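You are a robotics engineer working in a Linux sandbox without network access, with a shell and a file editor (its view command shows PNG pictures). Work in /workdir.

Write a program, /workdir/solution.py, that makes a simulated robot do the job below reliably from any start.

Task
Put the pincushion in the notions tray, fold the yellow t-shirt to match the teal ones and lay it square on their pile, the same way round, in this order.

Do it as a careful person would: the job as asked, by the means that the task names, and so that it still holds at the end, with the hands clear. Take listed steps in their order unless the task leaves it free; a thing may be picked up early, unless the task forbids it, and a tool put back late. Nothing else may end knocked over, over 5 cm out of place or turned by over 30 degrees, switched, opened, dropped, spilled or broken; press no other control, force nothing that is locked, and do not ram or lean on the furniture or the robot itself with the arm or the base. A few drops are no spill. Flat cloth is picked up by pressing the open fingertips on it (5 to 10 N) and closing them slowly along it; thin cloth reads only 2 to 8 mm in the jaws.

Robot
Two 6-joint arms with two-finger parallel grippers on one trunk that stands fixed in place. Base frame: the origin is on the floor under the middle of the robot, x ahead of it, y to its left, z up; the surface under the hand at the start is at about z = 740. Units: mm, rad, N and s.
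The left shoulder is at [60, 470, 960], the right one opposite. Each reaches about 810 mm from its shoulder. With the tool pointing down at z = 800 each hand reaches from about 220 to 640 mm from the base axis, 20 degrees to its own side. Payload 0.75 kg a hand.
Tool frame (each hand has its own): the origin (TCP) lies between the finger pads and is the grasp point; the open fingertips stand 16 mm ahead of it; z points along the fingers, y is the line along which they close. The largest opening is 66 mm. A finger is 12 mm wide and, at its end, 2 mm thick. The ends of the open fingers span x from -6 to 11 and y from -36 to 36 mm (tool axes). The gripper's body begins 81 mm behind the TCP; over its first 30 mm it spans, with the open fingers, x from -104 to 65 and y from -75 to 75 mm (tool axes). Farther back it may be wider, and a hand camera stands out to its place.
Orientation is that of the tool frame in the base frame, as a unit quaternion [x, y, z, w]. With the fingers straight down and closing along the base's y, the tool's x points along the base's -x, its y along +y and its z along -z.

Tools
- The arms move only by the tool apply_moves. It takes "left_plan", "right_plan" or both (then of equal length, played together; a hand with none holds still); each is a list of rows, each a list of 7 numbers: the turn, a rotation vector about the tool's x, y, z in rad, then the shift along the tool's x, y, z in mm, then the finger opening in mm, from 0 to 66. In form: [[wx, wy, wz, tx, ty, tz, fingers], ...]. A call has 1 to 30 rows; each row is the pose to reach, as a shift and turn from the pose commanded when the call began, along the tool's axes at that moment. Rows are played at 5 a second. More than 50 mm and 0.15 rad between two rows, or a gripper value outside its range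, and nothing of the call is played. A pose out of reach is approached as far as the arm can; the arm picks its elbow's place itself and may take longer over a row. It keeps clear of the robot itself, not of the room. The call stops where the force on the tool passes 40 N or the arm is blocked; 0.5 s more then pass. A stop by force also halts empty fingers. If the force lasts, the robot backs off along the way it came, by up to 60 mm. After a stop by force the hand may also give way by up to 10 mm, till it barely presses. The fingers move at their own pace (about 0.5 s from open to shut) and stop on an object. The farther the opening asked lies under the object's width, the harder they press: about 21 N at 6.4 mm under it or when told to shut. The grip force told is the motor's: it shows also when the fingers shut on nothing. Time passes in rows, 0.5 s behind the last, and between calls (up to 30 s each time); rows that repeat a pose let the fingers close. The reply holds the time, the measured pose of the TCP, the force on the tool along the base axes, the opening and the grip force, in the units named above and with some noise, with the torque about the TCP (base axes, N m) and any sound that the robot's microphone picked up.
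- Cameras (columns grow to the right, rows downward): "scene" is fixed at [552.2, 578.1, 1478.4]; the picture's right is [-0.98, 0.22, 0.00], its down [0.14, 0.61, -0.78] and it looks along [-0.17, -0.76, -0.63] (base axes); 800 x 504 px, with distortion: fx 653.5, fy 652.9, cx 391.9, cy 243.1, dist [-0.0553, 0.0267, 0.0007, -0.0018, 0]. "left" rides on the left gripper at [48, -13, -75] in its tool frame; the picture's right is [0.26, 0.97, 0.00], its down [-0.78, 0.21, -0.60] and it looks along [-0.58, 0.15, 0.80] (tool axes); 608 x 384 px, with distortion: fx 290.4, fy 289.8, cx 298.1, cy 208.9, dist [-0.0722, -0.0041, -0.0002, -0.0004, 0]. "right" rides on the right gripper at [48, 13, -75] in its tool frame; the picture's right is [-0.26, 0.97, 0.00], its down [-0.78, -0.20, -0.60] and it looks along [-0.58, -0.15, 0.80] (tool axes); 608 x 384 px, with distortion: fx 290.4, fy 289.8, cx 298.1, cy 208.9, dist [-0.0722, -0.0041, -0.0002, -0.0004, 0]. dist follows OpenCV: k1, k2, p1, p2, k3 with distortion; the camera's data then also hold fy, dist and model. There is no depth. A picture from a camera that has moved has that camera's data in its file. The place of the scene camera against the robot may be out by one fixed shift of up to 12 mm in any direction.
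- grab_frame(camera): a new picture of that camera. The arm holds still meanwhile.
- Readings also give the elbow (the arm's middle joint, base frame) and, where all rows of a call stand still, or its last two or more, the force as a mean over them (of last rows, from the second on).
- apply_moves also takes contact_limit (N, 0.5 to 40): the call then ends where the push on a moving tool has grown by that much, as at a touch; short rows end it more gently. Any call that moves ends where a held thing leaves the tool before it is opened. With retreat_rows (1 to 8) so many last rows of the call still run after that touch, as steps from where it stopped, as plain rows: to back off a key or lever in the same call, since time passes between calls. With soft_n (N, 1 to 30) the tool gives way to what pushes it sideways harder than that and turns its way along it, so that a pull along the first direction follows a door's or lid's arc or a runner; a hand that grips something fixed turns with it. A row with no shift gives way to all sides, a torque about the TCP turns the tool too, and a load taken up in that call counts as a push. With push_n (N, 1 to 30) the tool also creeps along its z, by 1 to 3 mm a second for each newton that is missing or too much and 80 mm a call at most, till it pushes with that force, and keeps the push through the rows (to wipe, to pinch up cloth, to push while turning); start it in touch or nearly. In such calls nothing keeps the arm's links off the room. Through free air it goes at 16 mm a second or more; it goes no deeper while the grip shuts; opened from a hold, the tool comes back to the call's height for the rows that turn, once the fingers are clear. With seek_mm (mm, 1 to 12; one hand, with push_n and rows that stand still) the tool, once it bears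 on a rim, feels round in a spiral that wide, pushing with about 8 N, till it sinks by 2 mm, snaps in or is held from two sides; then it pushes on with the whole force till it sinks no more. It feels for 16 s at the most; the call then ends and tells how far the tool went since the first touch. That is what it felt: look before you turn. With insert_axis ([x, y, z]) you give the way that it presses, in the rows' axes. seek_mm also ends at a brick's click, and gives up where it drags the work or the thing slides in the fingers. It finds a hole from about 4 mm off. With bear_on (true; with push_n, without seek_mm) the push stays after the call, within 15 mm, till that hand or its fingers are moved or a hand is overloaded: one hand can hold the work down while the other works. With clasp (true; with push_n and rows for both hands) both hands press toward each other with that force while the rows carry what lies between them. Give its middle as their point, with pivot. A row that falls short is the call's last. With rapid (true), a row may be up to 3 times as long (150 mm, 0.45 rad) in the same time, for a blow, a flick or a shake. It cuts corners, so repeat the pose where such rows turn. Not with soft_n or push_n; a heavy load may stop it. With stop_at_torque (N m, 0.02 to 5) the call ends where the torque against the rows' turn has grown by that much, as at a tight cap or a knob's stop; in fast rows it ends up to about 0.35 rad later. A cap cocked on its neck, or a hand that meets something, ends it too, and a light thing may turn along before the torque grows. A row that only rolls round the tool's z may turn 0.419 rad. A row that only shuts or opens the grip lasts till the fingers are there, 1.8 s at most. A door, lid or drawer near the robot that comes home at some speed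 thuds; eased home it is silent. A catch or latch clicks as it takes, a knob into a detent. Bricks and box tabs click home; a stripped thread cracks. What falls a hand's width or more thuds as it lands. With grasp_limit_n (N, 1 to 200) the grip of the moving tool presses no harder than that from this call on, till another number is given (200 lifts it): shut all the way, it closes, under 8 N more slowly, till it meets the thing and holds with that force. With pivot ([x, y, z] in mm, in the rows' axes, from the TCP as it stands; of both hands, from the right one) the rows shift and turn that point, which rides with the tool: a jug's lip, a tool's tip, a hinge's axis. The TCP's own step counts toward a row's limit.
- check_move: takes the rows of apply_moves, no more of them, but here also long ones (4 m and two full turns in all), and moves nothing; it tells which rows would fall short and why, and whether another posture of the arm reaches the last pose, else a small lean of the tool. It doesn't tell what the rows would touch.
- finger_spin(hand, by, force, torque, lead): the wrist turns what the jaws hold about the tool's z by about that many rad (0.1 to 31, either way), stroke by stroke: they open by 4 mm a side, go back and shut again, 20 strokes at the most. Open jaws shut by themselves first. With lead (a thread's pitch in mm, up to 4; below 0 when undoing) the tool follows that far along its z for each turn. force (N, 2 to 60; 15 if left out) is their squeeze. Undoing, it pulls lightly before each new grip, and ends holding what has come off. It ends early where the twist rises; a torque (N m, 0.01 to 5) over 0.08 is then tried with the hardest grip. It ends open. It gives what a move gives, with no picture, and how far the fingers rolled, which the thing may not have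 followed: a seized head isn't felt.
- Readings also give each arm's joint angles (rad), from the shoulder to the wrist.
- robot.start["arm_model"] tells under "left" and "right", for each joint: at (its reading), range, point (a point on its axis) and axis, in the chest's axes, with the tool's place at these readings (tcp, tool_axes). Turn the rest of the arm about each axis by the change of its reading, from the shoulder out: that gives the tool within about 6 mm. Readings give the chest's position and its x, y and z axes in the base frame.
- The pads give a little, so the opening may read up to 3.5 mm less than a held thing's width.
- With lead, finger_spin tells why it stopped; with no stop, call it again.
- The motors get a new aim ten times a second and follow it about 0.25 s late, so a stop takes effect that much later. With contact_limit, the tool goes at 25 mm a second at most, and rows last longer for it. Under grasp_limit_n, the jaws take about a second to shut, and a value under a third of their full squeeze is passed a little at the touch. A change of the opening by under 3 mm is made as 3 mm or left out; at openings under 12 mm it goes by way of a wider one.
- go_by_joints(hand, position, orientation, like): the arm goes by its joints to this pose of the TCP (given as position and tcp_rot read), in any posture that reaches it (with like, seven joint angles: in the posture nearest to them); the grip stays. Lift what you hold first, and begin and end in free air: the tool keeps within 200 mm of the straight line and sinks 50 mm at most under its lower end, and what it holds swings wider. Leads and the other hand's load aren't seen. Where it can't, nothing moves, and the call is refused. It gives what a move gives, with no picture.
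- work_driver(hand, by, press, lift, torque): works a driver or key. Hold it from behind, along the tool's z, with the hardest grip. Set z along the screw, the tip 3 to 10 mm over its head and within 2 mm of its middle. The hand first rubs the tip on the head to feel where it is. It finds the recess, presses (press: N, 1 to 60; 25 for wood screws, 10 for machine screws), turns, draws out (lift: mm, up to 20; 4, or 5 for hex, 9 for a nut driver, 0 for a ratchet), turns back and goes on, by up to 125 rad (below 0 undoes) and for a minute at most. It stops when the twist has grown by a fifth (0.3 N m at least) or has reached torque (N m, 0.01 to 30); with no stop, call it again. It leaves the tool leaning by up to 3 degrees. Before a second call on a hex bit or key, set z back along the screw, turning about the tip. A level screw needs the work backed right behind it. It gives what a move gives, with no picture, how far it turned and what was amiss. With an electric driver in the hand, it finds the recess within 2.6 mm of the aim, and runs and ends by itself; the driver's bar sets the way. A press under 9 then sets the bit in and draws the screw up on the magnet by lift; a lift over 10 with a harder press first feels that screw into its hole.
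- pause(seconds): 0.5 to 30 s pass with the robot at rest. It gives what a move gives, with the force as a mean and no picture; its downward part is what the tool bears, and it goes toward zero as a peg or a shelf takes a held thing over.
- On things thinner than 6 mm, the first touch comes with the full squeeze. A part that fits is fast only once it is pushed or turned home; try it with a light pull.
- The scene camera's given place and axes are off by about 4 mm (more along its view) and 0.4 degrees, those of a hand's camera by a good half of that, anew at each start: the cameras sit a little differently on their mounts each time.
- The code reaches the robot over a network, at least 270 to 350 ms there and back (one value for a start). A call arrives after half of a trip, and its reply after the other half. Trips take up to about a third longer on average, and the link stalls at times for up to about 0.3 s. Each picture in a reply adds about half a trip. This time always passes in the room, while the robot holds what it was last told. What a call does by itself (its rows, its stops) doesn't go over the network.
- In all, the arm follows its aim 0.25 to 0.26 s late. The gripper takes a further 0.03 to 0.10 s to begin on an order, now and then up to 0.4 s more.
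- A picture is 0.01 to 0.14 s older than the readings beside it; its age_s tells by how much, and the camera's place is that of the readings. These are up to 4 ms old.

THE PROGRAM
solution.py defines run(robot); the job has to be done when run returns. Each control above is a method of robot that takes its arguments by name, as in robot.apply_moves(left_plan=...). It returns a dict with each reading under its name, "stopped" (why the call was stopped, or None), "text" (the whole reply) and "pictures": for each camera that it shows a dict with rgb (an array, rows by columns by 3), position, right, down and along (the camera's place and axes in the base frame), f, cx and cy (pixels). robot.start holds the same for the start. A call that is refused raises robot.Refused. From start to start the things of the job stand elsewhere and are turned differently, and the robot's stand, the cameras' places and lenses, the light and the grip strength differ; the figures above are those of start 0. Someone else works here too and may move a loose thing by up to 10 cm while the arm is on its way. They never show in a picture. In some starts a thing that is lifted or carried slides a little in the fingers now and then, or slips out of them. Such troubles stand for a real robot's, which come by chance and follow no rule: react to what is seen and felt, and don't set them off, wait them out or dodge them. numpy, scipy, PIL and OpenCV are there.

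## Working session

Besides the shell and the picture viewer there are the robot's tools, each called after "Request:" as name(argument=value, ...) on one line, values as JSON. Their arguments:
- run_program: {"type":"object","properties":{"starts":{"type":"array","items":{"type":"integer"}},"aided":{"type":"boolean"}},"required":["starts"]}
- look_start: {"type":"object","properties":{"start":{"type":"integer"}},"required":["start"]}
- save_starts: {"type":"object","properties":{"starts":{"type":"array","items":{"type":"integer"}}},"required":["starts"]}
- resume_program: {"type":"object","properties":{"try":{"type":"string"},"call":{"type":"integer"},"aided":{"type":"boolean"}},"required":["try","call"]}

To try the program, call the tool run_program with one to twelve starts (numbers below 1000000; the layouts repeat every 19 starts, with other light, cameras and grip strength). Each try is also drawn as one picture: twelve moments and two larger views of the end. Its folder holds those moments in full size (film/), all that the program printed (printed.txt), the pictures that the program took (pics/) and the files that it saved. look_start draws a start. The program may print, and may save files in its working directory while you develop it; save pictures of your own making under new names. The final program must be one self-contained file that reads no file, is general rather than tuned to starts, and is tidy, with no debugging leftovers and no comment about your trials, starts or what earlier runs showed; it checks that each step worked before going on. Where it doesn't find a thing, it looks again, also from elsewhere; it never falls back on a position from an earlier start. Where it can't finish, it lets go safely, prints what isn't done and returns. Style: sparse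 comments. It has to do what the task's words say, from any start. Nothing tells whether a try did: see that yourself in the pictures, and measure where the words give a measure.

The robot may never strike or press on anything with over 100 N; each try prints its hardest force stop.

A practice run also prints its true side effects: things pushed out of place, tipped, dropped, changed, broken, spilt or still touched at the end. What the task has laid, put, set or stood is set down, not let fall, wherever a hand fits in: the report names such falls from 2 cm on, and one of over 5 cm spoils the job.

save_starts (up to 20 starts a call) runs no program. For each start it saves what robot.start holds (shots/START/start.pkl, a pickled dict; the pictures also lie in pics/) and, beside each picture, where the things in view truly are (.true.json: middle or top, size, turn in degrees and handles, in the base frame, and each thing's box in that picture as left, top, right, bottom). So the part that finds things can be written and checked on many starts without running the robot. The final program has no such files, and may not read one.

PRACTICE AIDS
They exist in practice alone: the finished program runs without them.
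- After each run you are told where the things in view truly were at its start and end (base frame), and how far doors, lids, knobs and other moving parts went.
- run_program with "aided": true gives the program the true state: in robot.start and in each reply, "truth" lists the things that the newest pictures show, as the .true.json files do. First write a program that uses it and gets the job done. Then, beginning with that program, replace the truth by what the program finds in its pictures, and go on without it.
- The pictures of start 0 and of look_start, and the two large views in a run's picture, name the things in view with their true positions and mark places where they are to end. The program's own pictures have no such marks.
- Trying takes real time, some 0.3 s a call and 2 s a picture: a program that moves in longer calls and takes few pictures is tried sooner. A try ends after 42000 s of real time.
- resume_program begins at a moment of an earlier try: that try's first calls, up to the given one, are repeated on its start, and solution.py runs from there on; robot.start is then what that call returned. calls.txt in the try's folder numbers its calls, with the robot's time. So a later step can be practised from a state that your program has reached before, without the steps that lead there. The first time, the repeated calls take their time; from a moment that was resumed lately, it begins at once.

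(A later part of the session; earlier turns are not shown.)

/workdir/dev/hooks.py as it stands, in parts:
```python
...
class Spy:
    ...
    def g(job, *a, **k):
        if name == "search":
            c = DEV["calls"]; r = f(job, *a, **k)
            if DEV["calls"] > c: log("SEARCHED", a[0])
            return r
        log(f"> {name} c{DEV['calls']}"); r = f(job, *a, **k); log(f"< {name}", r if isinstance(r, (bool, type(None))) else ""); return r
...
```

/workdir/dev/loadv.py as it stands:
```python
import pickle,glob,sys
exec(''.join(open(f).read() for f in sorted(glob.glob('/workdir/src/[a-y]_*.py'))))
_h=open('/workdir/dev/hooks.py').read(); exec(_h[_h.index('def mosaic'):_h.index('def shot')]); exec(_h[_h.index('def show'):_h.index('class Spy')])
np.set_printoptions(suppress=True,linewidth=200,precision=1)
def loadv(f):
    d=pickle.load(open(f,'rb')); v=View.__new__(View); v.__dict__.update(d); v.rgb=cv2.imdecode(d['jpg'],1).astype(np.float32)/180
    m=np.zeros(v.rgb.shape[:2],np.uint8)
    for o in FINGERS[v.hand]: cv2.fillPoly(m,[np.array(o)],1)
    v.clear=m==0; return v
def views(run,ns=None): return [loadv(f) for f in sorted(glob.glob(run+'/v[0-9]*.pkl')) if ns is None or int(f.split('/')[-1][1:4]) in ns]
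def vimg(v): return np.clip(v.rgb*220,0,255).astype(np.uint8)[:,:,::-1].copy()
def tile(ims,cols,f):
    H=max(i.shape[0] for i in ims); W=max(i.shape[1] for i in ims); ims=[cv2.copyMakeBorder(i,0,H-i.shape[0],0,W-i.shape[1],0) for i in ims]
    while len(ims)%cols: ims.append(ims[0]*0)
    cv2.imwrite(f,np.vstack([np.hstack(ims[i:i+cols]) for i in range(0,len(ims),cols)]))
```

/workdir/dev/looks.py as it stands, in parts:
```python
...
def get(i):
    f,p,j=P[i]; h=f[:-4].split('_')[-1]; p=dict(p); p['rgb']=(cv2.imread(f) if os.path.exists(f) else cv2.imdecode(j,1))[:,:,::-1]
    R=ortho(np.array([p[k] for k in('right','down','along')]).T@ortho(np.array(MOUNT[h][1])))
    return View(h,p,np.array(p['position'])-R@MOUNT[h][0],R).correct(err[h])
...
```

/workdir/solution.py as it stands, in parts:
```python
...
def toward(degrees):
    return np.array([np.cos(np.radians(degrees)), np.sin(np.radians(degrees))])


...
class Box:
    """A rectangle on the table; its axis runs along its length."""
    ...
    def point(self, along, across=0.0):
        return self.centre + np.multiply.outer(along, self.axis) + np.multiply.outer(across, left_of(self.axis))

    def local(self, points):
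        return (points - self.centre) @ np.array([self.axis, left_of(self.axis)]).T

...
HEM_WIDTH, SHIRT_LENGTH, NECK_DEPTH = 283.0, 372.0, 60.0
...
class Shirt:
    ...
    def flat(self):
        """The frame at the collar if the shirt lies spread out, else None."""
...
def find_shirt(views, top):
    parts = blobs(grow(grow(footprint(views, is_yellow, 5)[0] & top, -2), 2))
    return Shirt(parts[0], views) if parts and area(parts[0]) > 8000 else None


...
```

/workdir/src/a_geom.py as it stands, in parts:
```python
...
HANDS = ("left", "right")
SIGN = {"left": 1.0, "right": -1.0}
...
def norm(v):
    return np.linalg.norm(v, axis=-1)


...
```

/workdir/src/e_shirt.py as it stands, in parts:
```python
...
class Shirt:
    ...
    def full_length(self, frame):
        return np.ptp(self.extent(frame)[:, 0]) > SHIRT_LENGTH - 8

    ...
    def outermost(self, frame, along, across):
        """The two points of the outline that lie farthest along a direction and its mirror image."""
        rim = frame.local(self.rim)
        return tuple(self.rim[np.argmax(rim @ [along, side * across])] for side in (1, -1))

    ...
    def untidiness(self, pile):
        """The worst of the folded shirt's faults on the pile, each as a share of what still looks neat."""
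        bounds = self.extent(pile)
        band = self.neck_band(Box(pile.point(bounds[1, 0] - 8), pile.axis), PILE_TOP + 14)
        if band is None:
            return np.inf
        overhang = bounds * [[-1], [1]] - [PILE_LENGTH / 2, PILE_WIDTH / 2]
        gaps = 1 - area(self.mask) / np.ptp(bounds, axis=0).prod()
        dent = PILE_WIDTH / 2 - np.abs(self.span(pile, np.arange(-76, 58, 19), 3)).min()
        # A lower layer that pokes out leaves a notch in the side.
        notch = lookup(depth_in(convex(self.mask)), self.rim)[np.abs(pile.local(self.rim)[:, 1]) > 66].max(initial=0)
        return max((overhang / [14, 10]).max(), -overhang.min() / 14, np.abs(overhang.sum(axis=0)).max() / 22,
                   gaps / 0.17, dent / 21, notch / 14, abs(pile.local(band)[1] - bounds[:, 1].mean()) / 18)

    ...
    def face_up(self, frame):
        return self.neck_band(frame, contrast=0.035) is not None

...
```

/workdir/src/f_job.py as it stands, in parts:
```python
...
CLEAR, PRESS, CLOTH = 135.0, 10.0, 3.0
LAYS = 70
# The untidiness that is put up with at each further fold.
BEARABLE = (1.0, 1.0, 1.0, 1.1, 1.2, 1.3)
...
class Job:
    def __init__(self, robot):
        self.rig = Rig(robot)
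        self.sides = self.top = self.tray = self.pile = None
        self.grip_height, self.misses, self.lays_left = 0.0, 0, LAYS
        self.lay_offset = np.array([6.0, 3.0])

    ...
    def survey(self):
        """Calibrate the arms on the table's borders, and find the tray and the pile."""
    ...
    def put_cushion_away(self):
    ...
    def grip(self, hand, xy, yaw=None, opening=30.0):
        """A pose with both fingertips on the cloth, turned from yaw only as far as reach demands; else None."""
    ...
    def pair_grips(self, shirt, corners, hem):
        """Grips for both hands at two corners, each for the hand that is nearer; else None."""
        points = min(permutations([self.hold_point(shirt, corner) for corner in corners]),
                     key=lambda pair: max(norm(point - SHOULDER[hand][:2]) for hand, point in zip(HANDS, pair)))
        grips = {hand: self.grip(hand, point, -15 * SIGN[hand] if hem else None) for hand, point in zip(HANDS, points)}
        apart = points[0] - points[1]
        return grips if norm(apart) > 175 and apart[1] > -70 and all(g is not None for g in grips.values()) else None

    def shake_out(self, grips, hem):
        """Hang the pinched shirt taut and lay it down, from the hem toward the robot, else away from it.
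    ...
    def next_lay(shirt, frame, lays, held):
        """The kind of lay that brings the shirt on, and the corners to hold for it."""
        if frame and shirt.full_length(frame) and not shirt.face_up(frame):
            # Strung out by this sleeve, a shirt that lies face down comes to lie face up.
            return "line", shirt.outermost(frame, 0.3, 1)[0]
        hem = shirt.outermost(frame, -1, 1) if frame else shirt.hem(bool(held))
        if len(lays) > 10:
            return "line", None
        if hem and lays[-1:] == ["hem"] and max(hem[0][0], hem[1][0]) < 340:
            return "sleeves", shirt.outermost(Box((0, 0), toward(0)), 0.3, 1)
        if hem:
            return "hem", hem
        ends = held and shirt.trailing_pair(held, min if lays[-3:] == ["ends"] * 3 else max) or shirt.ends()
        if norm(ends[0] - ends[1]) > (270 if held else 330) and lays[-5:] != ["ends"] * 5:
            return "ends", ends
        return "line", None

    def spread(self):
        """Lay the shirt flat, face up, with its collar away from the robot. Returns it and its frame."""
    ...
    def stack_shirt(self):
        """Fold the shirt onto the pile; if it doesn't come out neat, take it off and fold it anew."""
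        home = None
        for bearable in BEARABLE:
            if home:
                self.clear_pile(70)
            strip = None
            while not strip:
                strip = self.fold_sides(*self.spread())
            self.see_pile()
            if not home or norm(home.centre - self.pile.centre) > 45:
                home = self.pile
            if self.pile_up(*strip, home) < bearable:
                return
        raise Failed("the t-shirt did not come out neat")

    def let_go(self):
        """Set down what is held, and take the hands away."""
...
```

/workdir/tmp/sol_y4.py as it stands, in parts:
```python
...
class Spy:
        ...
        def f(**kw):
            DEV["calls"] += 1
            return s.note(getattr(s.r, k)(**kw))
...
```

View /workdir/tmp/a1.png

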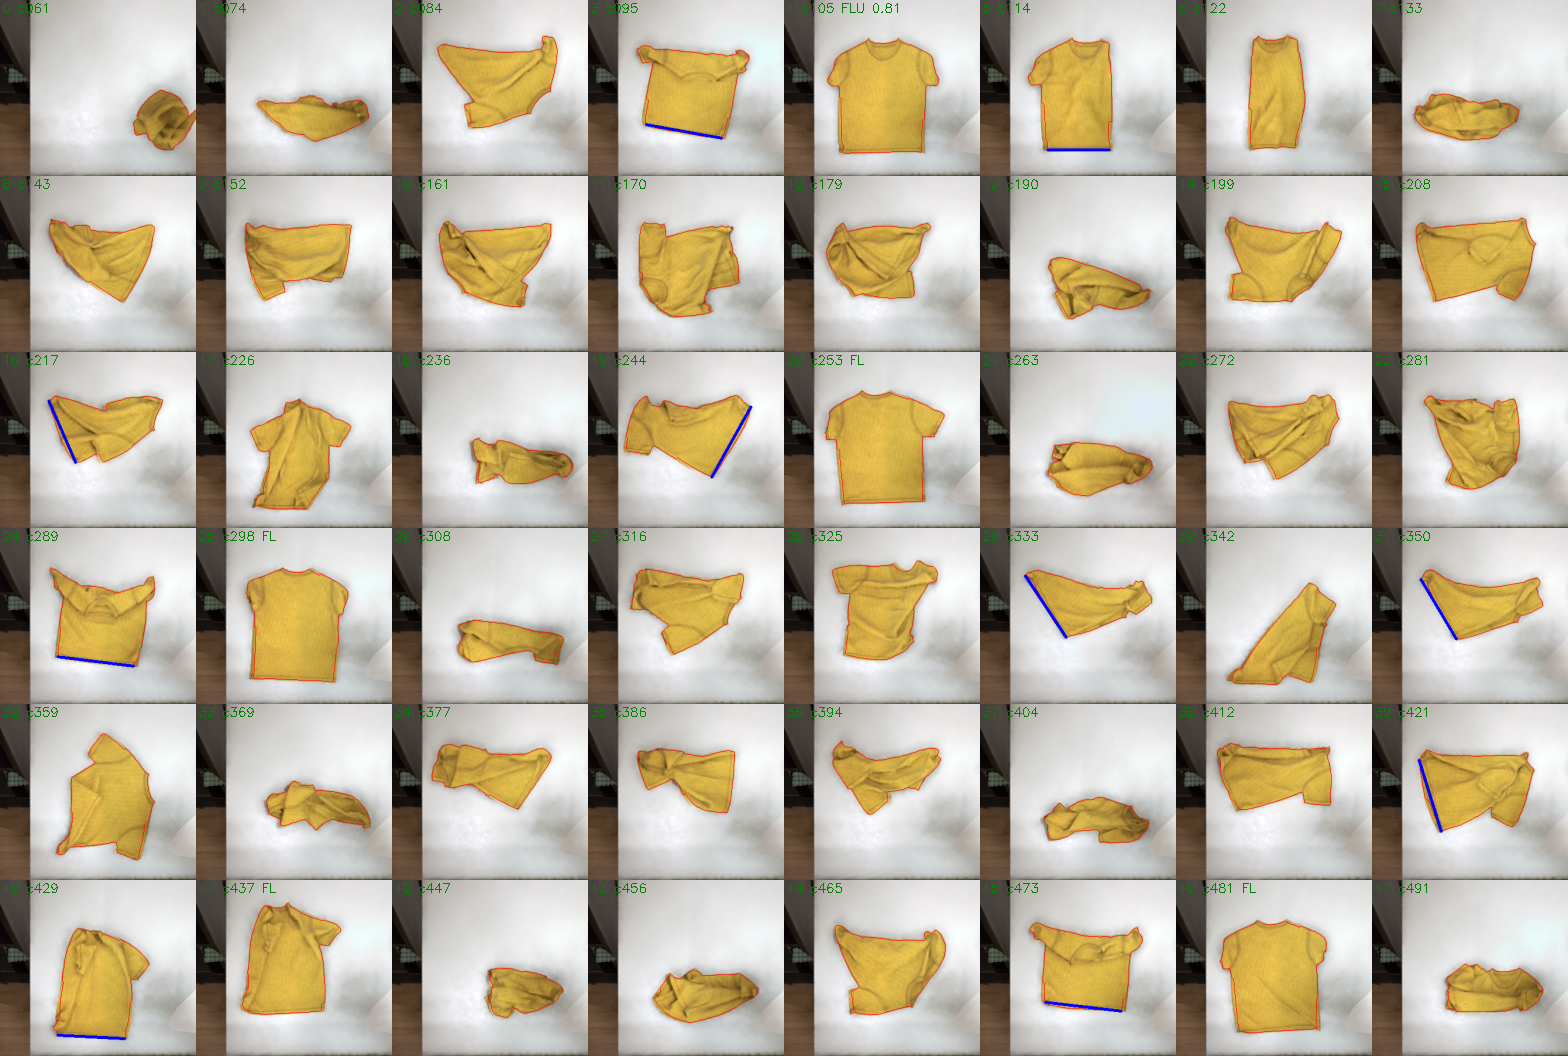

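View /workdir/tmp/a2.png

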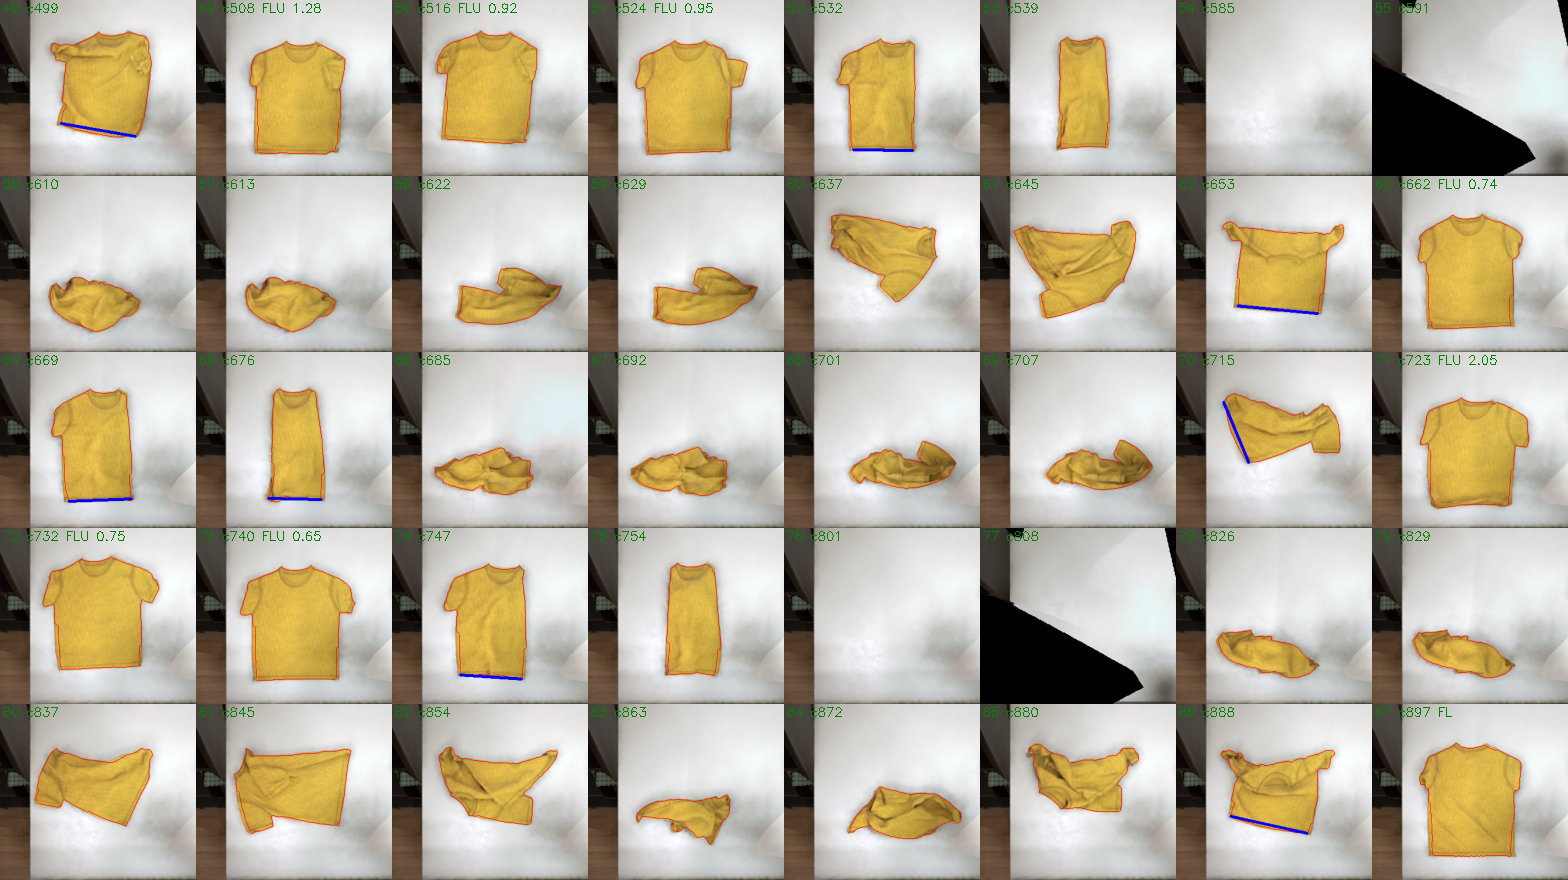

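```bash
cd /workdir && python3 dev/looks.py 040 576; cp tmp/a.png tmp/a1.png; python3 dev/looks.py 040 581;  cp tmp/a.png tmp/a2.png; python3 dev/looks.py 040 580;  cp tmp/a.png tmp/a3.png; du -sh keep/*
```

```text
sides [ 213.  874. -683.  309.]
sides [ 175.  837. -632.  363.]
sides [ 225.  886. -682.  312.]
12M	keep/040_573.pkl
9.5M	keep/040_576.pkl
5.5M	keep/040_580.pkl
8.2M	keep/040_581.pkl
```

View /workdir/tmp/a1.png

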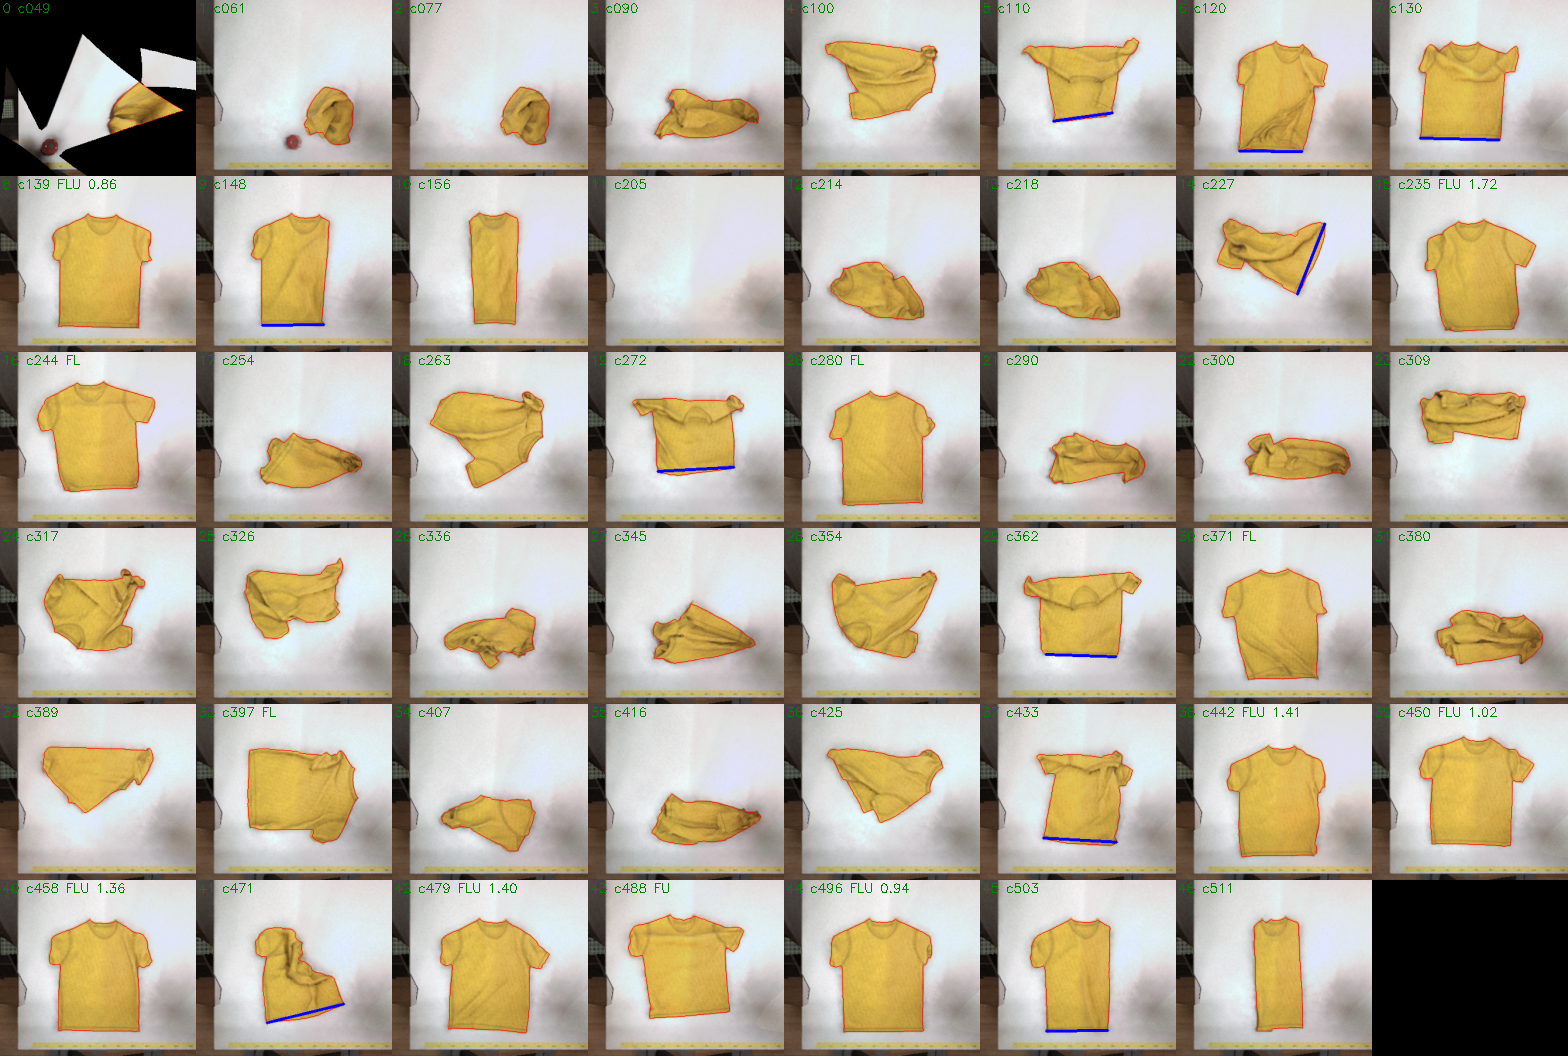

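View /workdir/tmp/a2.png

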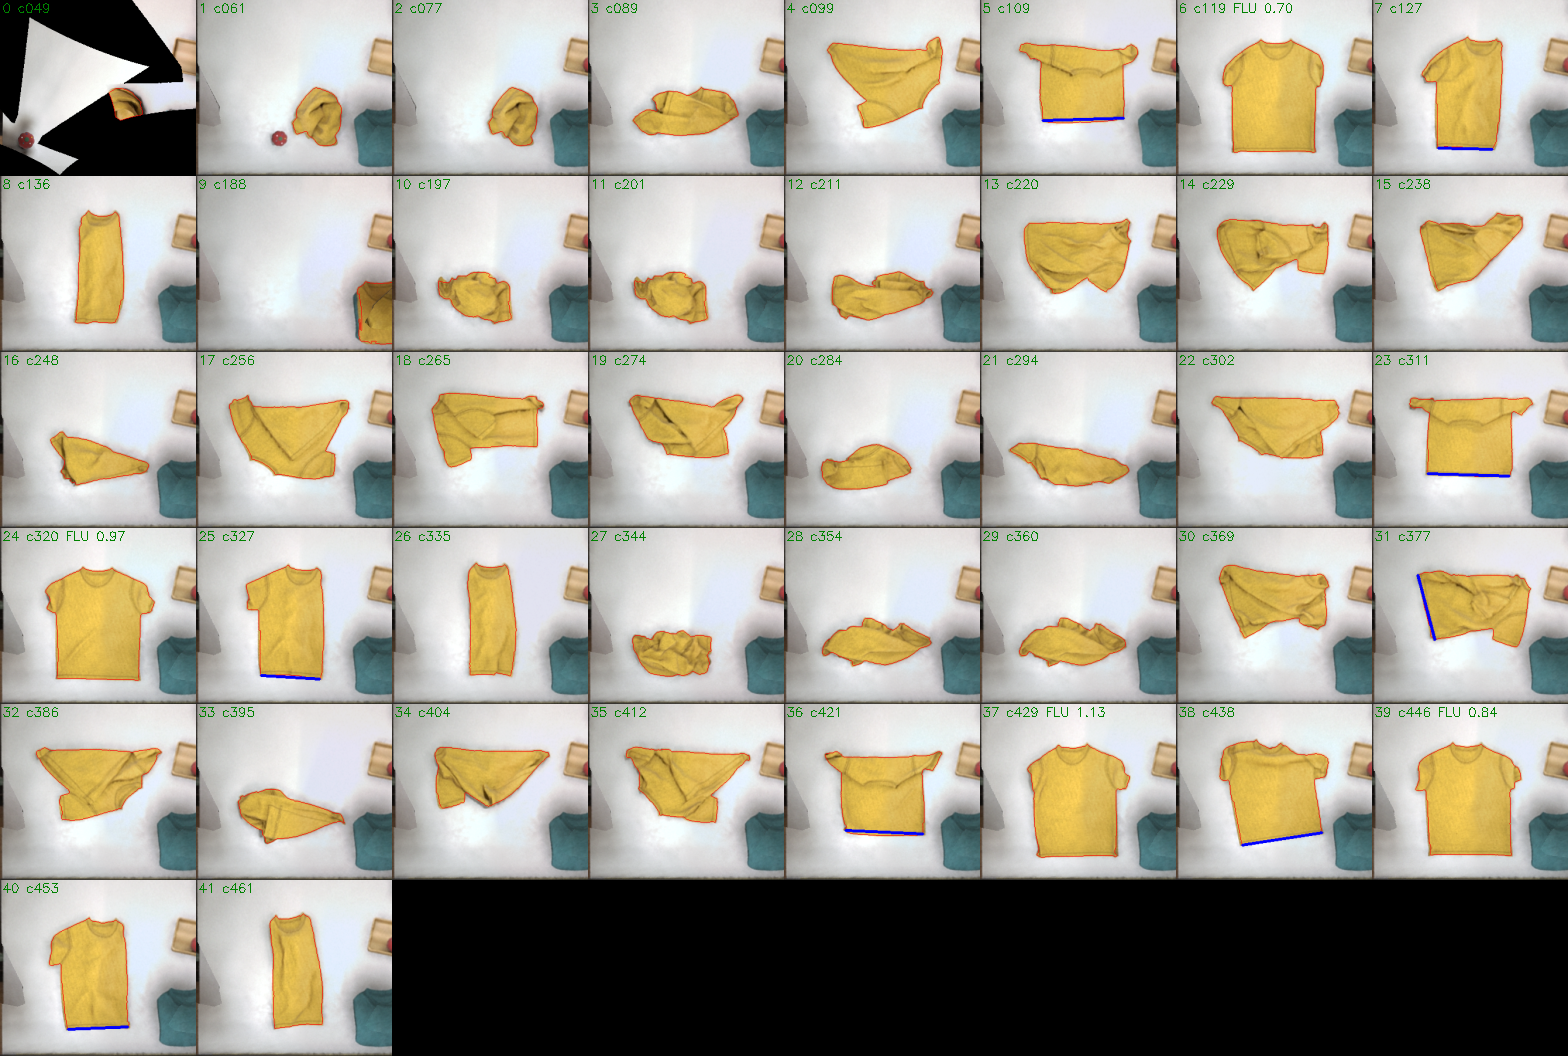

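```bash
cd /workdir && cp solution.py tmp/solution_040.py && cat dev/build.sh dev/z0.py; sed -n '/def shot/,$p' dev/hooks.py
```

```text
#!/bin/sh
cd /workdir; if [ "$1" = clean ]; then cat src/[a-z]_*.py > solution.py; else cat src/[a-z]_*.py dev/hooks.py "$@" > solution.py; fi; python3 -c "import ast;ast.parse(open('solution.py').read())"; wc -l solution.py

def shot(job, name, marks=(), views=None, height=5, box=(170, 770, -290, 370), lines=()):
    im = mosaic(views, height); px = lambda p: tuple(int(round(c)) for c in (np.asarray(p[:2]) - ORIGIN) / CELL)
    Y = DEV["truth"].get("yellow t-shirt")
    if Y:
        for c, col in zip(Y["own_corners"] + [Y["neck"]], [(255, 0, 0), (255, 200, 0), (0, 0, 255), (255, 0, 255), (0, 160, 0)]): cv2.circle(im, px(c), 2, col, -1)
    for m in marks: cv2.drawMarker(im, px(m), (0, 0, 0), cv2.MARKER_TILTED_CROSS, 6)
    for l in lines: cv2.polylines(im, [np.array([px(p) for p in l])], True, (200, 0, 0), 1)
    a, b = px(box[::2]), px(box[1::2]); im = show(im[max(a[1], 0):b[1], max(a[0], 0):b[0]])
    DEV["s"] = DEV.get("s", 0) + 1; cv2.imwrite(f"m{DEV['s']:02d}_{name}.png", im)
    pickle.dump(dict(error=job.rig.error, sides=job.sides, pile=job.pile and vars(job.pile), tray=job.tray and vars(job.tray)), open("state.pkl", "wb"))
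    log(f"SHOT {DEV['s']} {name} c{DEV['calls']} v{DEV['n']}", {k: Y[k] for k in ("own_corners", "neck", "lies_open", "top_z", "corners")} if Y else "")
def scene(job, name):
    r = job.rig.robot.grab_frame(camera="scene"); DEV["s"] = DEV.get("s", 0) + 1
    cv2.imwrite(f"s{DEV['s']:02d}_{name}.png", r["pictures"]["scene"]["rgb"][:, :, ::-1])
    Y = DEV["truth"].get("yellow t-shirt")
    log(f"SCENE {DEV['s']} {name} c{DEV['calls']}", {k: Y[k] for k in ("own_corners", "neck", "top_z")} if Y else "", DEV["truth"].get("teal_top", {}).get("centre"))
def hand_pic(job, hand, name):
    v = job.rig.view(hand); DEV["s"] = DEV.get("s", 0) + 1
    cv2.imwrite(f"s{DEV['s']:02d}_{name}.png", np.clip(v.rgb * 220, 0, 255).astype(np.uint8)[:, :, ::-1])
def layout(robot):
    return int(np.argmin(norm(np.array(STARTS) - robot.start["left_position"])))
STARTS = [[288.4,18.2,1037.7],[347.8,56.5,970.0],[342.8,85.1,1005.0],[285.6,46.8,1056.9],[351.0,38.0,1004.6],[347.5,64.6,1024.0],[340.4,94.2,1029.4],[351.7,21.0,969.2],[336.0,109.4,1001.5],[286.6,39.9,1045.4],[341.7,88.3,970.6],[327.7,132.1,1031.3],[321.6,147.2,1045.0],[331.7,122.3,1008.4],[344.3,75.4,970.4],[333.5,116.2,1030.3],[324.5,141.7,1061.6],[338.0,103.2,971.2],[275.7,86.8,1047.9]]
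def own(): return np.array(DEV["truth"]["yellow t-shirt"]["own_corners"])[:, :2]
def which(p):
    if "yellow t-shirt" not in DEV["truth"]: return "?"
    d = norm(own() - p[:2]); return f"{['hem0','hem1','A','B'][d.argmin()]}@{d.min():.0f}"
def traced(name):
    f = getattr(Job, name)
    def g(job, *a, **k):
        if name == "search":
            c = DEV["calls"]; r = f(job, *a, **k)
            if DEV["calls"] > c: log("SEARCHED", a[0])
            return r
        log(f"> {name} c{DEV['calls']}"); r = f(job, *a, **k); log(f"< {name}", r if isinstance(r, (bool, type(None))) else ""); return r
    setattr(Job, name, g)
for _n in ("survey", "take_cushion", "set_cushion", "string_out", "shake_out", "spread", "tuck_side", "fold_sides", "slide_pile", "lay_on_pile", "clear_pile", "let_go", "search"): traced(_n)
_pinch = Job.pinch
def pinch(job, grips, *a, **k):
    log("PINCH", {h: None if g is None else (g[:2].round().tolist(), which(g)) for h, g in grips.items()}); r = _pinch(job, grips, *a, **k); log("  held", r); return r
Job.pinch = pinch
_see = Job.see_shirt
def see_shirt(job, *a, **k):
    s = _see(job, *a, **k); H = s.hem(True); F = s.flat()
    shot(job, "see", marks=list(s.corners()), views=s.views, lines=[H] if H else [])
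    C = F and s.centred(F)
    log("  area", area(s.mask), "hem", H and (which(H[0]), which(H[1])), "flat", F and (F.centre, round(heading(F.axis), 1), np.ptp(s.extent(F)[:, 0]).round(), s.face_up(F), C and bool(s.full_length(C)) and round(float(s.roughness(C)), 2)))
    return s
Job.see_shirt = see_shirt
_next = Job.next_lay
def next_lay(*a):
    r = _next(*a); log("NEXT", r[0]); return r
Job.next_lay = staticmethod(next_lay)
_tucked = Shirt.tucked
def tucked(s, frame, sides):
    r = _tucked(s, frame, sides); log("NOTE", "side1" if len(sides) == 1 else "strip", r, frame.centre, round(heading(frame.axis), 1), s.span(frame, np.arange(-340, -40, 40)).round().astype(int).T.tolist(), s.extent(frame)[:, 0]); return r
Shirt.tucked = tucked
def teal():
    T = DEV["truth"]; return [(T[k]["centre"][:2], T[k]["yaw"] + 90) for k in ("teal_top", "teal_low") if k in T]
def est(job): return job.pile.centre.round().tolist(), round(heading(job.pile.axis), 1), round(job.pile.length), round(job.pile.width)
_seep = Job.see_pile
def see_pile(job):
    r = _seep(job); log("PILE", est(job), teal()); return r
Job.see_pile = see_pile
def stack_shot(job, S, name):
    t = DEV["truth"].get("teal_top"); P = Box(t["centre"][:2], toward(t["yaw"] + 90), 199, 180) if t else job.pile; Y = DEV["truth"].get("yellow t-shirt")
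    g = P.point(*np.meshgrid(np.arange(150, -150, -1.), np.arange(150, -150, -1.), indexing="ij")); im = np.clip(top_down(S.views[1], 55, g)[0] * 225, 0, 255).astype(np.uint8)[:, :, ::-1].copy()
    px = lambda p: np.int32(150 - P.local(p)[..., ::-1])
    cv2.polylines(im, [px(S.rim)], True, (0, 0, 255), 1); cv2.rectangle(im, (60, 50), (240, 250), (200, 0, 0), 1)
    for c in (Y["corners"] + [Y["neck"]] if Y else []): cv2.circle(im, tuple(map(int, px(np.array(c[:2])))), 2, (0, 0, 0), -1)
    DEV["s"] = DEV.get("s", 0) + 1; cv2.imwrite(f"k{DEV['s']:02d}_{name}.png", im); b = S.extent(job.pile)
    log("STACK", name, f"v{DEV['n']} c{DEV['calls']}", "untidy", round(S.untidiness(job.pile), 2), "ext", b.round().ravel(), "gaps", round(1 - area(S.mask) / np.ptp(b, axis=0).prod(), 2), "est", P.local(job.pile.centre).round(), round(wrap(heading(job.pile.axis) - heading(P.axis))),
        *(["corners", P.local(np.array(Y["corners"])[:, :2]).round().astype(int).tolist(), "neck", P.local(np.array(Y["neck"][:2])).round(), "top", Y["top_z"], "own", P.local(own()).round().astype(int).tolist(), teal()] if Y else []))
_stack = Job.see_stack
def see_stack(job):
    S = _stack(job)
    if S: stack_shot(job, S, "stack")
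    return S
Job.see_stack = see_stack
_run = run
def run(robot):
    try: vary(layout(robot)); _run(Spy(robot))
    except Exception:
        log(traceback.format_exc()); print(traceback.format_exc()[-300:])
    print("wall", round(time.time() - T0), "t", DEV.get("t"))
def vary(L): pass
```

```bash
cd /workdir && python3 - <<'E'
p='src/f_job.py'; s=open(p).read()
old='''        if frame and shirt.full_length(frame) and not shirt.face_up(frame):
            # Strung out by this sleeve, a shirt that lies face down comes to lie face up.
            return "line", shirt.outermost(frame, 0.3, 1)[0]
        hem = shirt.outermost(frame, -1, 1) if frame else shirt.hem(bool(held))
        if len(lays) > 10:
            return "line", None
'''
new='''        hem = shirt.outermost(frame, -1, 1) if frame else shirt.hem(bool(held))
        if len(lays) > (16 if hem else 10):
            return "line", None
        if frame and lays[-1:] == ["hem"] and shirt.full_length(frame) and not shirt.face_up(frame):
            # Hung by its left side and laid away from the robot, the shirt turns over.
            return "side", (frame.point(-50, 130), hem[0])
'''
assert old in s; s=s.replace(old,new)
s=s.replace("LAYS = 70\n","LAYS_PER_FOLD = 80\n").replace("self.grip_height, self.misses, self.lays_left = 0.0, 0, LAYS","self.grip_height, self.misses, self.lays_left = 0.0, 0, 0")
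old='''            strip = None
            while not strip:'''
new='''            strip, self.lays_left = None, LAYS_PER_FOLD
            while not strip:'''
assert old in s; s=s.replace(old,new)
open(p,'w').write(s)
p='src/e_shirt.py'; s=open(p).read()
old="(overhang / [14, 10]).max(), -overhang.min() / 14, np.abs(overhang.sum(axis=0)).max() / 22,\n                   gaps / 0.17, dent / 21, notch / 14, abs(pile.local(band)[1] - bounds[:, 1].mean()) / 18)"
new="(overhang / [[14, 10], [17, 10]]).max(), -overhang.min() / 14,\n                   np.abs(overhang.sum(axis=0)).max() / 22, gaps / 0.17, dent / 21, notch / 14,\n                   abs(pile.local(band)[1] - bounds[:, 1].mean()) / 18)"
assert old in s; open(p,'w').write(s.replace(old,new))
E
cat > dev/flip.py <<'E'


def run(robot):
    job = Job(robot); job.survey(); job.put_cushion_away(); job.lays_left = 45
    nl = Job.next_lay
    def logged(*a):
        r = nl(*a); print(r[0], end=" "); return r
    Job.next_lay = staticmethod(logged)
    so, pi, ca = Job.string_out, Job.pinch, Job.carry
    def string_out(*a, **k): print("[string]", end=" "); return so(*a, **k)
    def pinch(*a, **k):
        r = pi(*a, **k)
        if not r: print("[miss]", end=" ")
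        return r
    def carry(*a, **k):
        r = ca(*a, **k)
        if not r: print("[lost]", end=" ")
        return r
    Job.string_out, Job.pinch, Job.carry = string_out, pinch, carry
    try:
        shirt, frame = job.spread(); print("| up")
        for _ in range(2):
            grips = job.pair_grips(shirt, (frame.point(-50, 130), shirt.outermost(frame, -1, 1)[0]), False)
            print("forced", bool(grips), end=" ")
            if grips and job.pinch(grips, 80): job.shake_out(grips, False)
            shirt, frame = job.spread(); print("| up")
    except Failed as e: print(e)
    job.let_go()
E
grep -n "LAYS" src/*.py; cat src/[a-z]_*.py dev/flip.py > solution.py; python3 -c "exec(open('solution.py').read())"
```

```text
src/f_job.py:13:LAYS_PER_FOLD = 80
src/f_job.py:579:            strip, self.lays_left = None, LAYS_PER_FOLD
```

Request:
run_program(starts=[3,15,11,6])

```text
start 3: the program ran to its end; ended at 270 s after 119 calls; force stops 0; side effects: none; picture: runs/041_start3/film.png
truly, at the start (base frame, mm): pincushion middle [307.0, 95.0, 756.0], turned -28.0 degrees; notions tray top [553.0, -401.0, 745.0], turned -57.0 degrees; yellow t-shirt middle [359.0, -178.0, 770.0], its own corners (two of the hem, then the upper outer ends) [[305.0, -195.0, 741.0], [316.0, -132.0, 741.0], [339.0, -83.0, 741.0], [404.0, -195.0, 741.0]], the middle of its top edge [346.0, -127.0, 773.0], 21% lying open; notions tray middle [553.0, -401.0, 751.0], turned -57.0 degrees; folded teal t-shirt middle [324.0, -542.0, 770.0], turned -81.0 degrees; folded teal t-shirt middle [320.0, -546.0, 750.0], turned -83.0 degrees; binding reel middle [593.0, -435.0, 753.0], turned -72.0 degrees
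truly, at the end (base frame, mm): pincushion middle [533.0, -374.0, 761.0], turned -85.0 degrees; notions tray top [553.0, -401.0, 745.0], turned -57.0 degrees; yellow t-shirt middle [451.0, 34.0, 745.0], its own corners (two of the hem, then the upper outer ends) [[257.0, 159.0, 745.0], [252.0, -112.0, 752.0], [520.0, -127.0, 741.0], [512.0, 173.0, 741.0]], the middle of its top edge [629.0, 33.0, 742.0], 92% lying open
line [string] [miss] line [string] [miss] line [string] ends ends hem | up
forced False hem | up
forced False hem | up

start 15: the program ran to its end; ended at 300 s after 134 calls; force stops 0; side effects: none; picture: runs/041_start15/film.png
truly, at the start (base frame, mm): pincushion middle [226.0, 223.0, 756.0], turned -90.0 degrees; notions tray top [567.0, -247.0, 745.0], turned -118.0 degrees; yellow t-shirt middle [343.0, -18.0, 770.0], its own corners (two of the hem, then the upper outer ends) [[286.0, -15.0, 741.0], [319.0, 40.0, 741.0], [358.0, 78.0, 741.0], [379.0, -49.0, 741.0]], the middle of its top edge [349.0, 35.0, 772.0], 21% lying open; folded teal t-shirt middle [324.0, -361.0, 770.0], turned -74.0 degrees; folded teal t-shirt middle [320.0, -365.0, 750.0], turned -76.0 degrees; binding reel middle [556.0, -299.0, 753.0], turned -133.0 degrees; notions tray middle [567.0, -247.0, 751.0], turned -118.0 degrees
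truly, at the end (base frame, mm): pincushion middle [580.0, -226.0, 761.0], turned -133.0 degrees; notions tray top [566.0, -250.0, 745.0], turned -118.0 degrees; yellow t-shirt middle [451.0, 43.0, 744.0], its own corners (two of the hem, then the upper outer ends) [[251.0, 187.0, 751.0], [261.0, -87.0, 748.0], [521.0, -94.0, 741.0], [520.0, 196.0, 741.0]], the middle of its top edge [630.0, 40.0, 742.0], 93% lying open; folded teal t-shirt middle [324.0, -361.0, 770.0], turned -74.0 degrees; folded teal t-shirt middle [320.0, -365.0, 750.0], turned -76.0 degrees
line [string] ends ends hem sleeves hem | up
forced False hem | up
forced False hem | up

start 11: the program ran to its end; ended at 346 s after 157 calls; force stops 0; side effects: none; picture: runs/041_start11/film.png
truly, at the start (base frame, mm): pincushion middle [291.0, 281.0, 756.0], turned -164.0 degrees; notions tray top [559.0, -308.0, 745.0], turned -102.0 degrees; yellow t-shirt middle [370.0, -57.0, 770.0], its own corners (two of the hem, then the upper outer ends) [[317.0, -80.0, 741.0], [322.0, -16.0, 741.0], [340.0, 36.0, 741.0], [416.0, -69.0, 741.0]], the middle of its top edge [351.0, -7.0, 773.0], 22% lying open; folded teal t-shirt middle [299.0, -260.0, 770.0], turned -86.0 degrees; folded teal t-shirt middle [295.0, -267.0, 750.0], turned -89.0 degrees; notions tray middle [559.0, -308.0, 751.0], turned -102.0 degrees; binding reel middle [563.0, -360.0, 753.0], turned -117.0 degrees
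truly, at the end (base frame, mm): pincushion middle [560.0, -279.0, 761.0], turned 127.0 degrees; notions tray top [559.0, -308.0, 745.0], turned -102.0 degrees; yellow t-shirt middle [455.0, 30.0, 745.0], its own corners (two of the hem, then the upper outer ends) [[260.0, 167.0, 742.0], [256.0, -105.0, 742.0], [522.0, -109.0, 741.0], [507.0, 186.0, 741.0]], the middle of its top edge [634.0, 30.0, 742.0], 91% lying open; folded teal t-shirt middle [299.0, -260.0, 770.0], turned -86.0 degrees; folded teal t-shirt middle [295.0, -267.0, 750.0], turned -89.0 degrees
line [string] line [string] ends ends hem | up
forced False hem | up
forced False hem | up

start 6: the program ran to its end; ended at 290 s after 126 calls; force stops 0; side effects: none; picture: runs/041_start6/film.png
truly, at the start (base frame, mm): pincushion middle [270.0, 206.0, 756.0], turned -138.0 degrees; notions tray top [606.0, -446.0, 745.0], turned -126.0 degrees; yellow t-shirt middle [382.0, -97.0, 770.0], its own corners (two of the hem, then the upper outer ends) [[332.0, -123.0, 741.0], [332.0, -59.0, 741.0], [346.0, -6.0, 741.0], [429.0, -105.0, 741.0]], the middle of its top edge [361.0, -48.0, 772.0], 22% lying open; folded teal t-shirt middle [363.0, -457.0, 770.0], turned -76.0 degrees; folded teal t-shirt middle [359.0, -461.0, 750.0], turned -79.0 degrees; notions tray middle [606.0, -446.0, 751.0], turned -126.0 degrees; binding reel middle [589.0, -495.0, 753.0], turned -141.0 degrees
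truly, at the end (base frame, mm): pincushion middle [625.0, -419.0, 761.0], turned 152.0 degrees; notions tray top [606.0, -446.0, 745.0], turned -126.0 degrees; yellow t-shirt middle [456.0, 34.0, 744.0], its own corners (two of the hem, then the upper outer ends) [[249.0, 169.0, 743.0], [259.0, -118.0, 751.0], [533.0, -120.0, 741.0], [546.0, 184.0, 741.0]], the middle of its top edge [634.0, 40.0, 742.0], 94% lying open; folded teal t-shirt middle [363.0, -457.0, 770.0], turned -76.0 degrees; folded teal t-shirt middle [359.0, -461.0, 750.0], turned -79.0 degrees
line [string] ends hem sleeves hem | up
forced False hem | up
forced False hem | up
```

```bash
cd /workdir && cat > tmp/r1.py <<'E'
exec(open('dev/loadv.py').read())
j=Job.__new__(Job); j.pile=None
for hand in HANDS:
    ys=np.arange(40,221,20)*-SIGN[hand]; print(hand,'   ',ys)
    for x in range(260,481,30):
        print(x,[None if (g:=j.grip(hand,np.array([x,y],float))) is None else round(norm(g[4:6])) for y in ys])
E
python3 tmp/r1.py
```

```text
left     [ -40.  -60.  -80. -100. -120. -140. -160. -180. -200. -220.]
260 [6, 6, None, None, None, None, None, None, None, None]
290 [0, 0, 2, 7, 12, 17, 23, 29, 36, 47]
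320 [0, 1, 5, 10, 15, 20, 26, 33, 41, None]
350 [0, 4, 9, 14, 19, 24, 30, 38, None, None]
380 [4, 8, 13, 18, 23, 29, 36, 45, None, None]
410 [8, 13, 17, 22, 28, 34, 43, None, None, None]
440 [13, 17, 22, 27, 34, 41, None, None, None, None]
470 [18, 22, 28, 34, 41, None, None, None, None, None]
right     [ 40.  60.  80. 100. 120. 140. 160. 180. 200. 220.]
260 [6, 6, None, None, None, None, None, None, None, None]
290 [0, 0, 2, 7, 12, 17, 23, 29, 36, 47]
320 [0, 1, 5, 10, 15, 20, 26, 33, 41, None]
350 [0, 4, 9, 14, 19, 24, 30, 38, None, None]
380 [4, 8, 13, 18, 23, 29, 36, 45, None, None]
410 [8, 13, 17, 22, 28, 34, 43, None, None, None]
440 [13, 17, 22, 27, 34, 41, None, None, None, None]
470 [18, 22, 28, 34, 41, None, None, None, None, None]
```

```bash
cd /workdir && sed -i 's/return "side", (frame.point(-50, 130), hem\[0\])/return "side", [frame.point(along, HEM_WIDTH \/ 2) for along in (-60, -332)]/' src/f_job.py && sed -i 's/(frame.point(-50, 130), shirt.outermost(frame, -1, 1)\[0\])/[frame.point(along, HEM_WIDTH \/ 2) for along in (-60, -332)]/' dev/flip.py && grep -n '"side"' src/f_job.py && grep -n pair_grips dev/flip.py && cat src/[a-z]_*.py dev/flip.py > solution.py && cat > tmp/r2.py <<'E'
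import sys; NOSHOW=1
for run_,n_,ks in (('040',573,(4,20,25,46,87)),('040',576,(20,30)),('040',581,(6,24))):
    sys.argv=['',run_,str(n_)]; exec(open('dev/looks.py').read())
    j=Job.__new__(Job); j.top=top; j.misses=0; j.pile=Box((300,-300),toward(0),199,180); j.tray=Box((560,-300),toward(0),100,160)
    for k in ks:
        S=find_shirt([get(idx[k]),get(idx[k]+1)],top); f=S.flat()
        print(n_,k,f.centre.round(),j.pair_grips(S,[f.point(a,HEM_WIDTH/2) for a in (-60,-332)],False))
E
python3 tmp/r2.py
```

```text
364:            return "side", [frame.point(along, HEM_WIDTH / 2) for along in (-60, -332)]
23:            grips = job.pair_grips(shirt, [frame.point(along, HEM_WIDTH / 2) for along in (-60, -332)], False)
573 4 [628.  21.] {'left': array([566. , 158. , 740. , -31.7,   1.7,  -1. ,  30. ,  45. ]), 'right': array([304. , 166. , 740. ,  69. ,   9.3,  24.3,  30. ,  45. ])}
573 20 [627.  52.] {'left': array([552. , 180. , 740. , -30.5,   0. ,   0. ,  30. ,  45. ]), 'right': array([288. , 160. , 740. ,  70.1,   7.5,  20.7,  30. ,  45. ])}
573 25 [623.  19.] {'left': array([560. , 154. , 740. , -32.3,   0.8,  -0.5,  30. ,  45. ]), 'right': array([294. , 160. , 740. ,  69.6,   8. ,  21.6,  30. ,  45. ])}
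573 46 [624.  40.] {'left': array([550. , 170. , 740. , -31.5,   0. ,   0. ,  30. ,  45. ]), 'right': array([288. , 152. , 740. ,  69.9,   6.9,  18.8,  30. ,  45. ])}
573 87 [625.  30.] {'left': array([558. , 162. , 740. , -31.7,   0. ,   0. ,  30. ,  45. ]), 'right': array([292. , 156. , 740. ,  69.7,   7.6,  20.6,  30. ,  45. ])}
576 20 [624.  33.] {'left': array([556. , 166. , 740. , -31.5,   0. ,   0. ,  30. ,  45. ]), 'right': array([292. , 160. , 740. ,  69.8,   7.9,  21.6,  30. ,  45. ])}
576 30 [622.  21.] {'left': array([554. , 156. , 740. , -32.4,   0. ,   0. ,  30. ,  45. ]), 'right': array([298. , 128. , 740. ,  68.3,   5.5,  13.9,  30. ,  45. ])}
581 6 [625.  34.] {'left': array([558. , 168. , 740. , -31.2,   0. ,   0. ,  30. ,  45. ]), 'right': array([294. , 166. , 740. ,  69.8,   8.6,  23.5,  30. ,  45. ])}
581 24 [626.  34.] {'left': array([556. , 170. , 740. , -31.2,   0. ,   0. ,  30. ,  45. ]), 'right': array([292. , 162. , 740. ,  69.8,   7.9,  21.6,  30. ,  45. ])}
```

```bash
cd /workdir && sed -i 's/(-60, -332)/(-60, -326)/' src/f_job.py dev/flip.py && cat src/[a-z]_*.py dev/flip.py > solution.py
```

```text
(no output)
```

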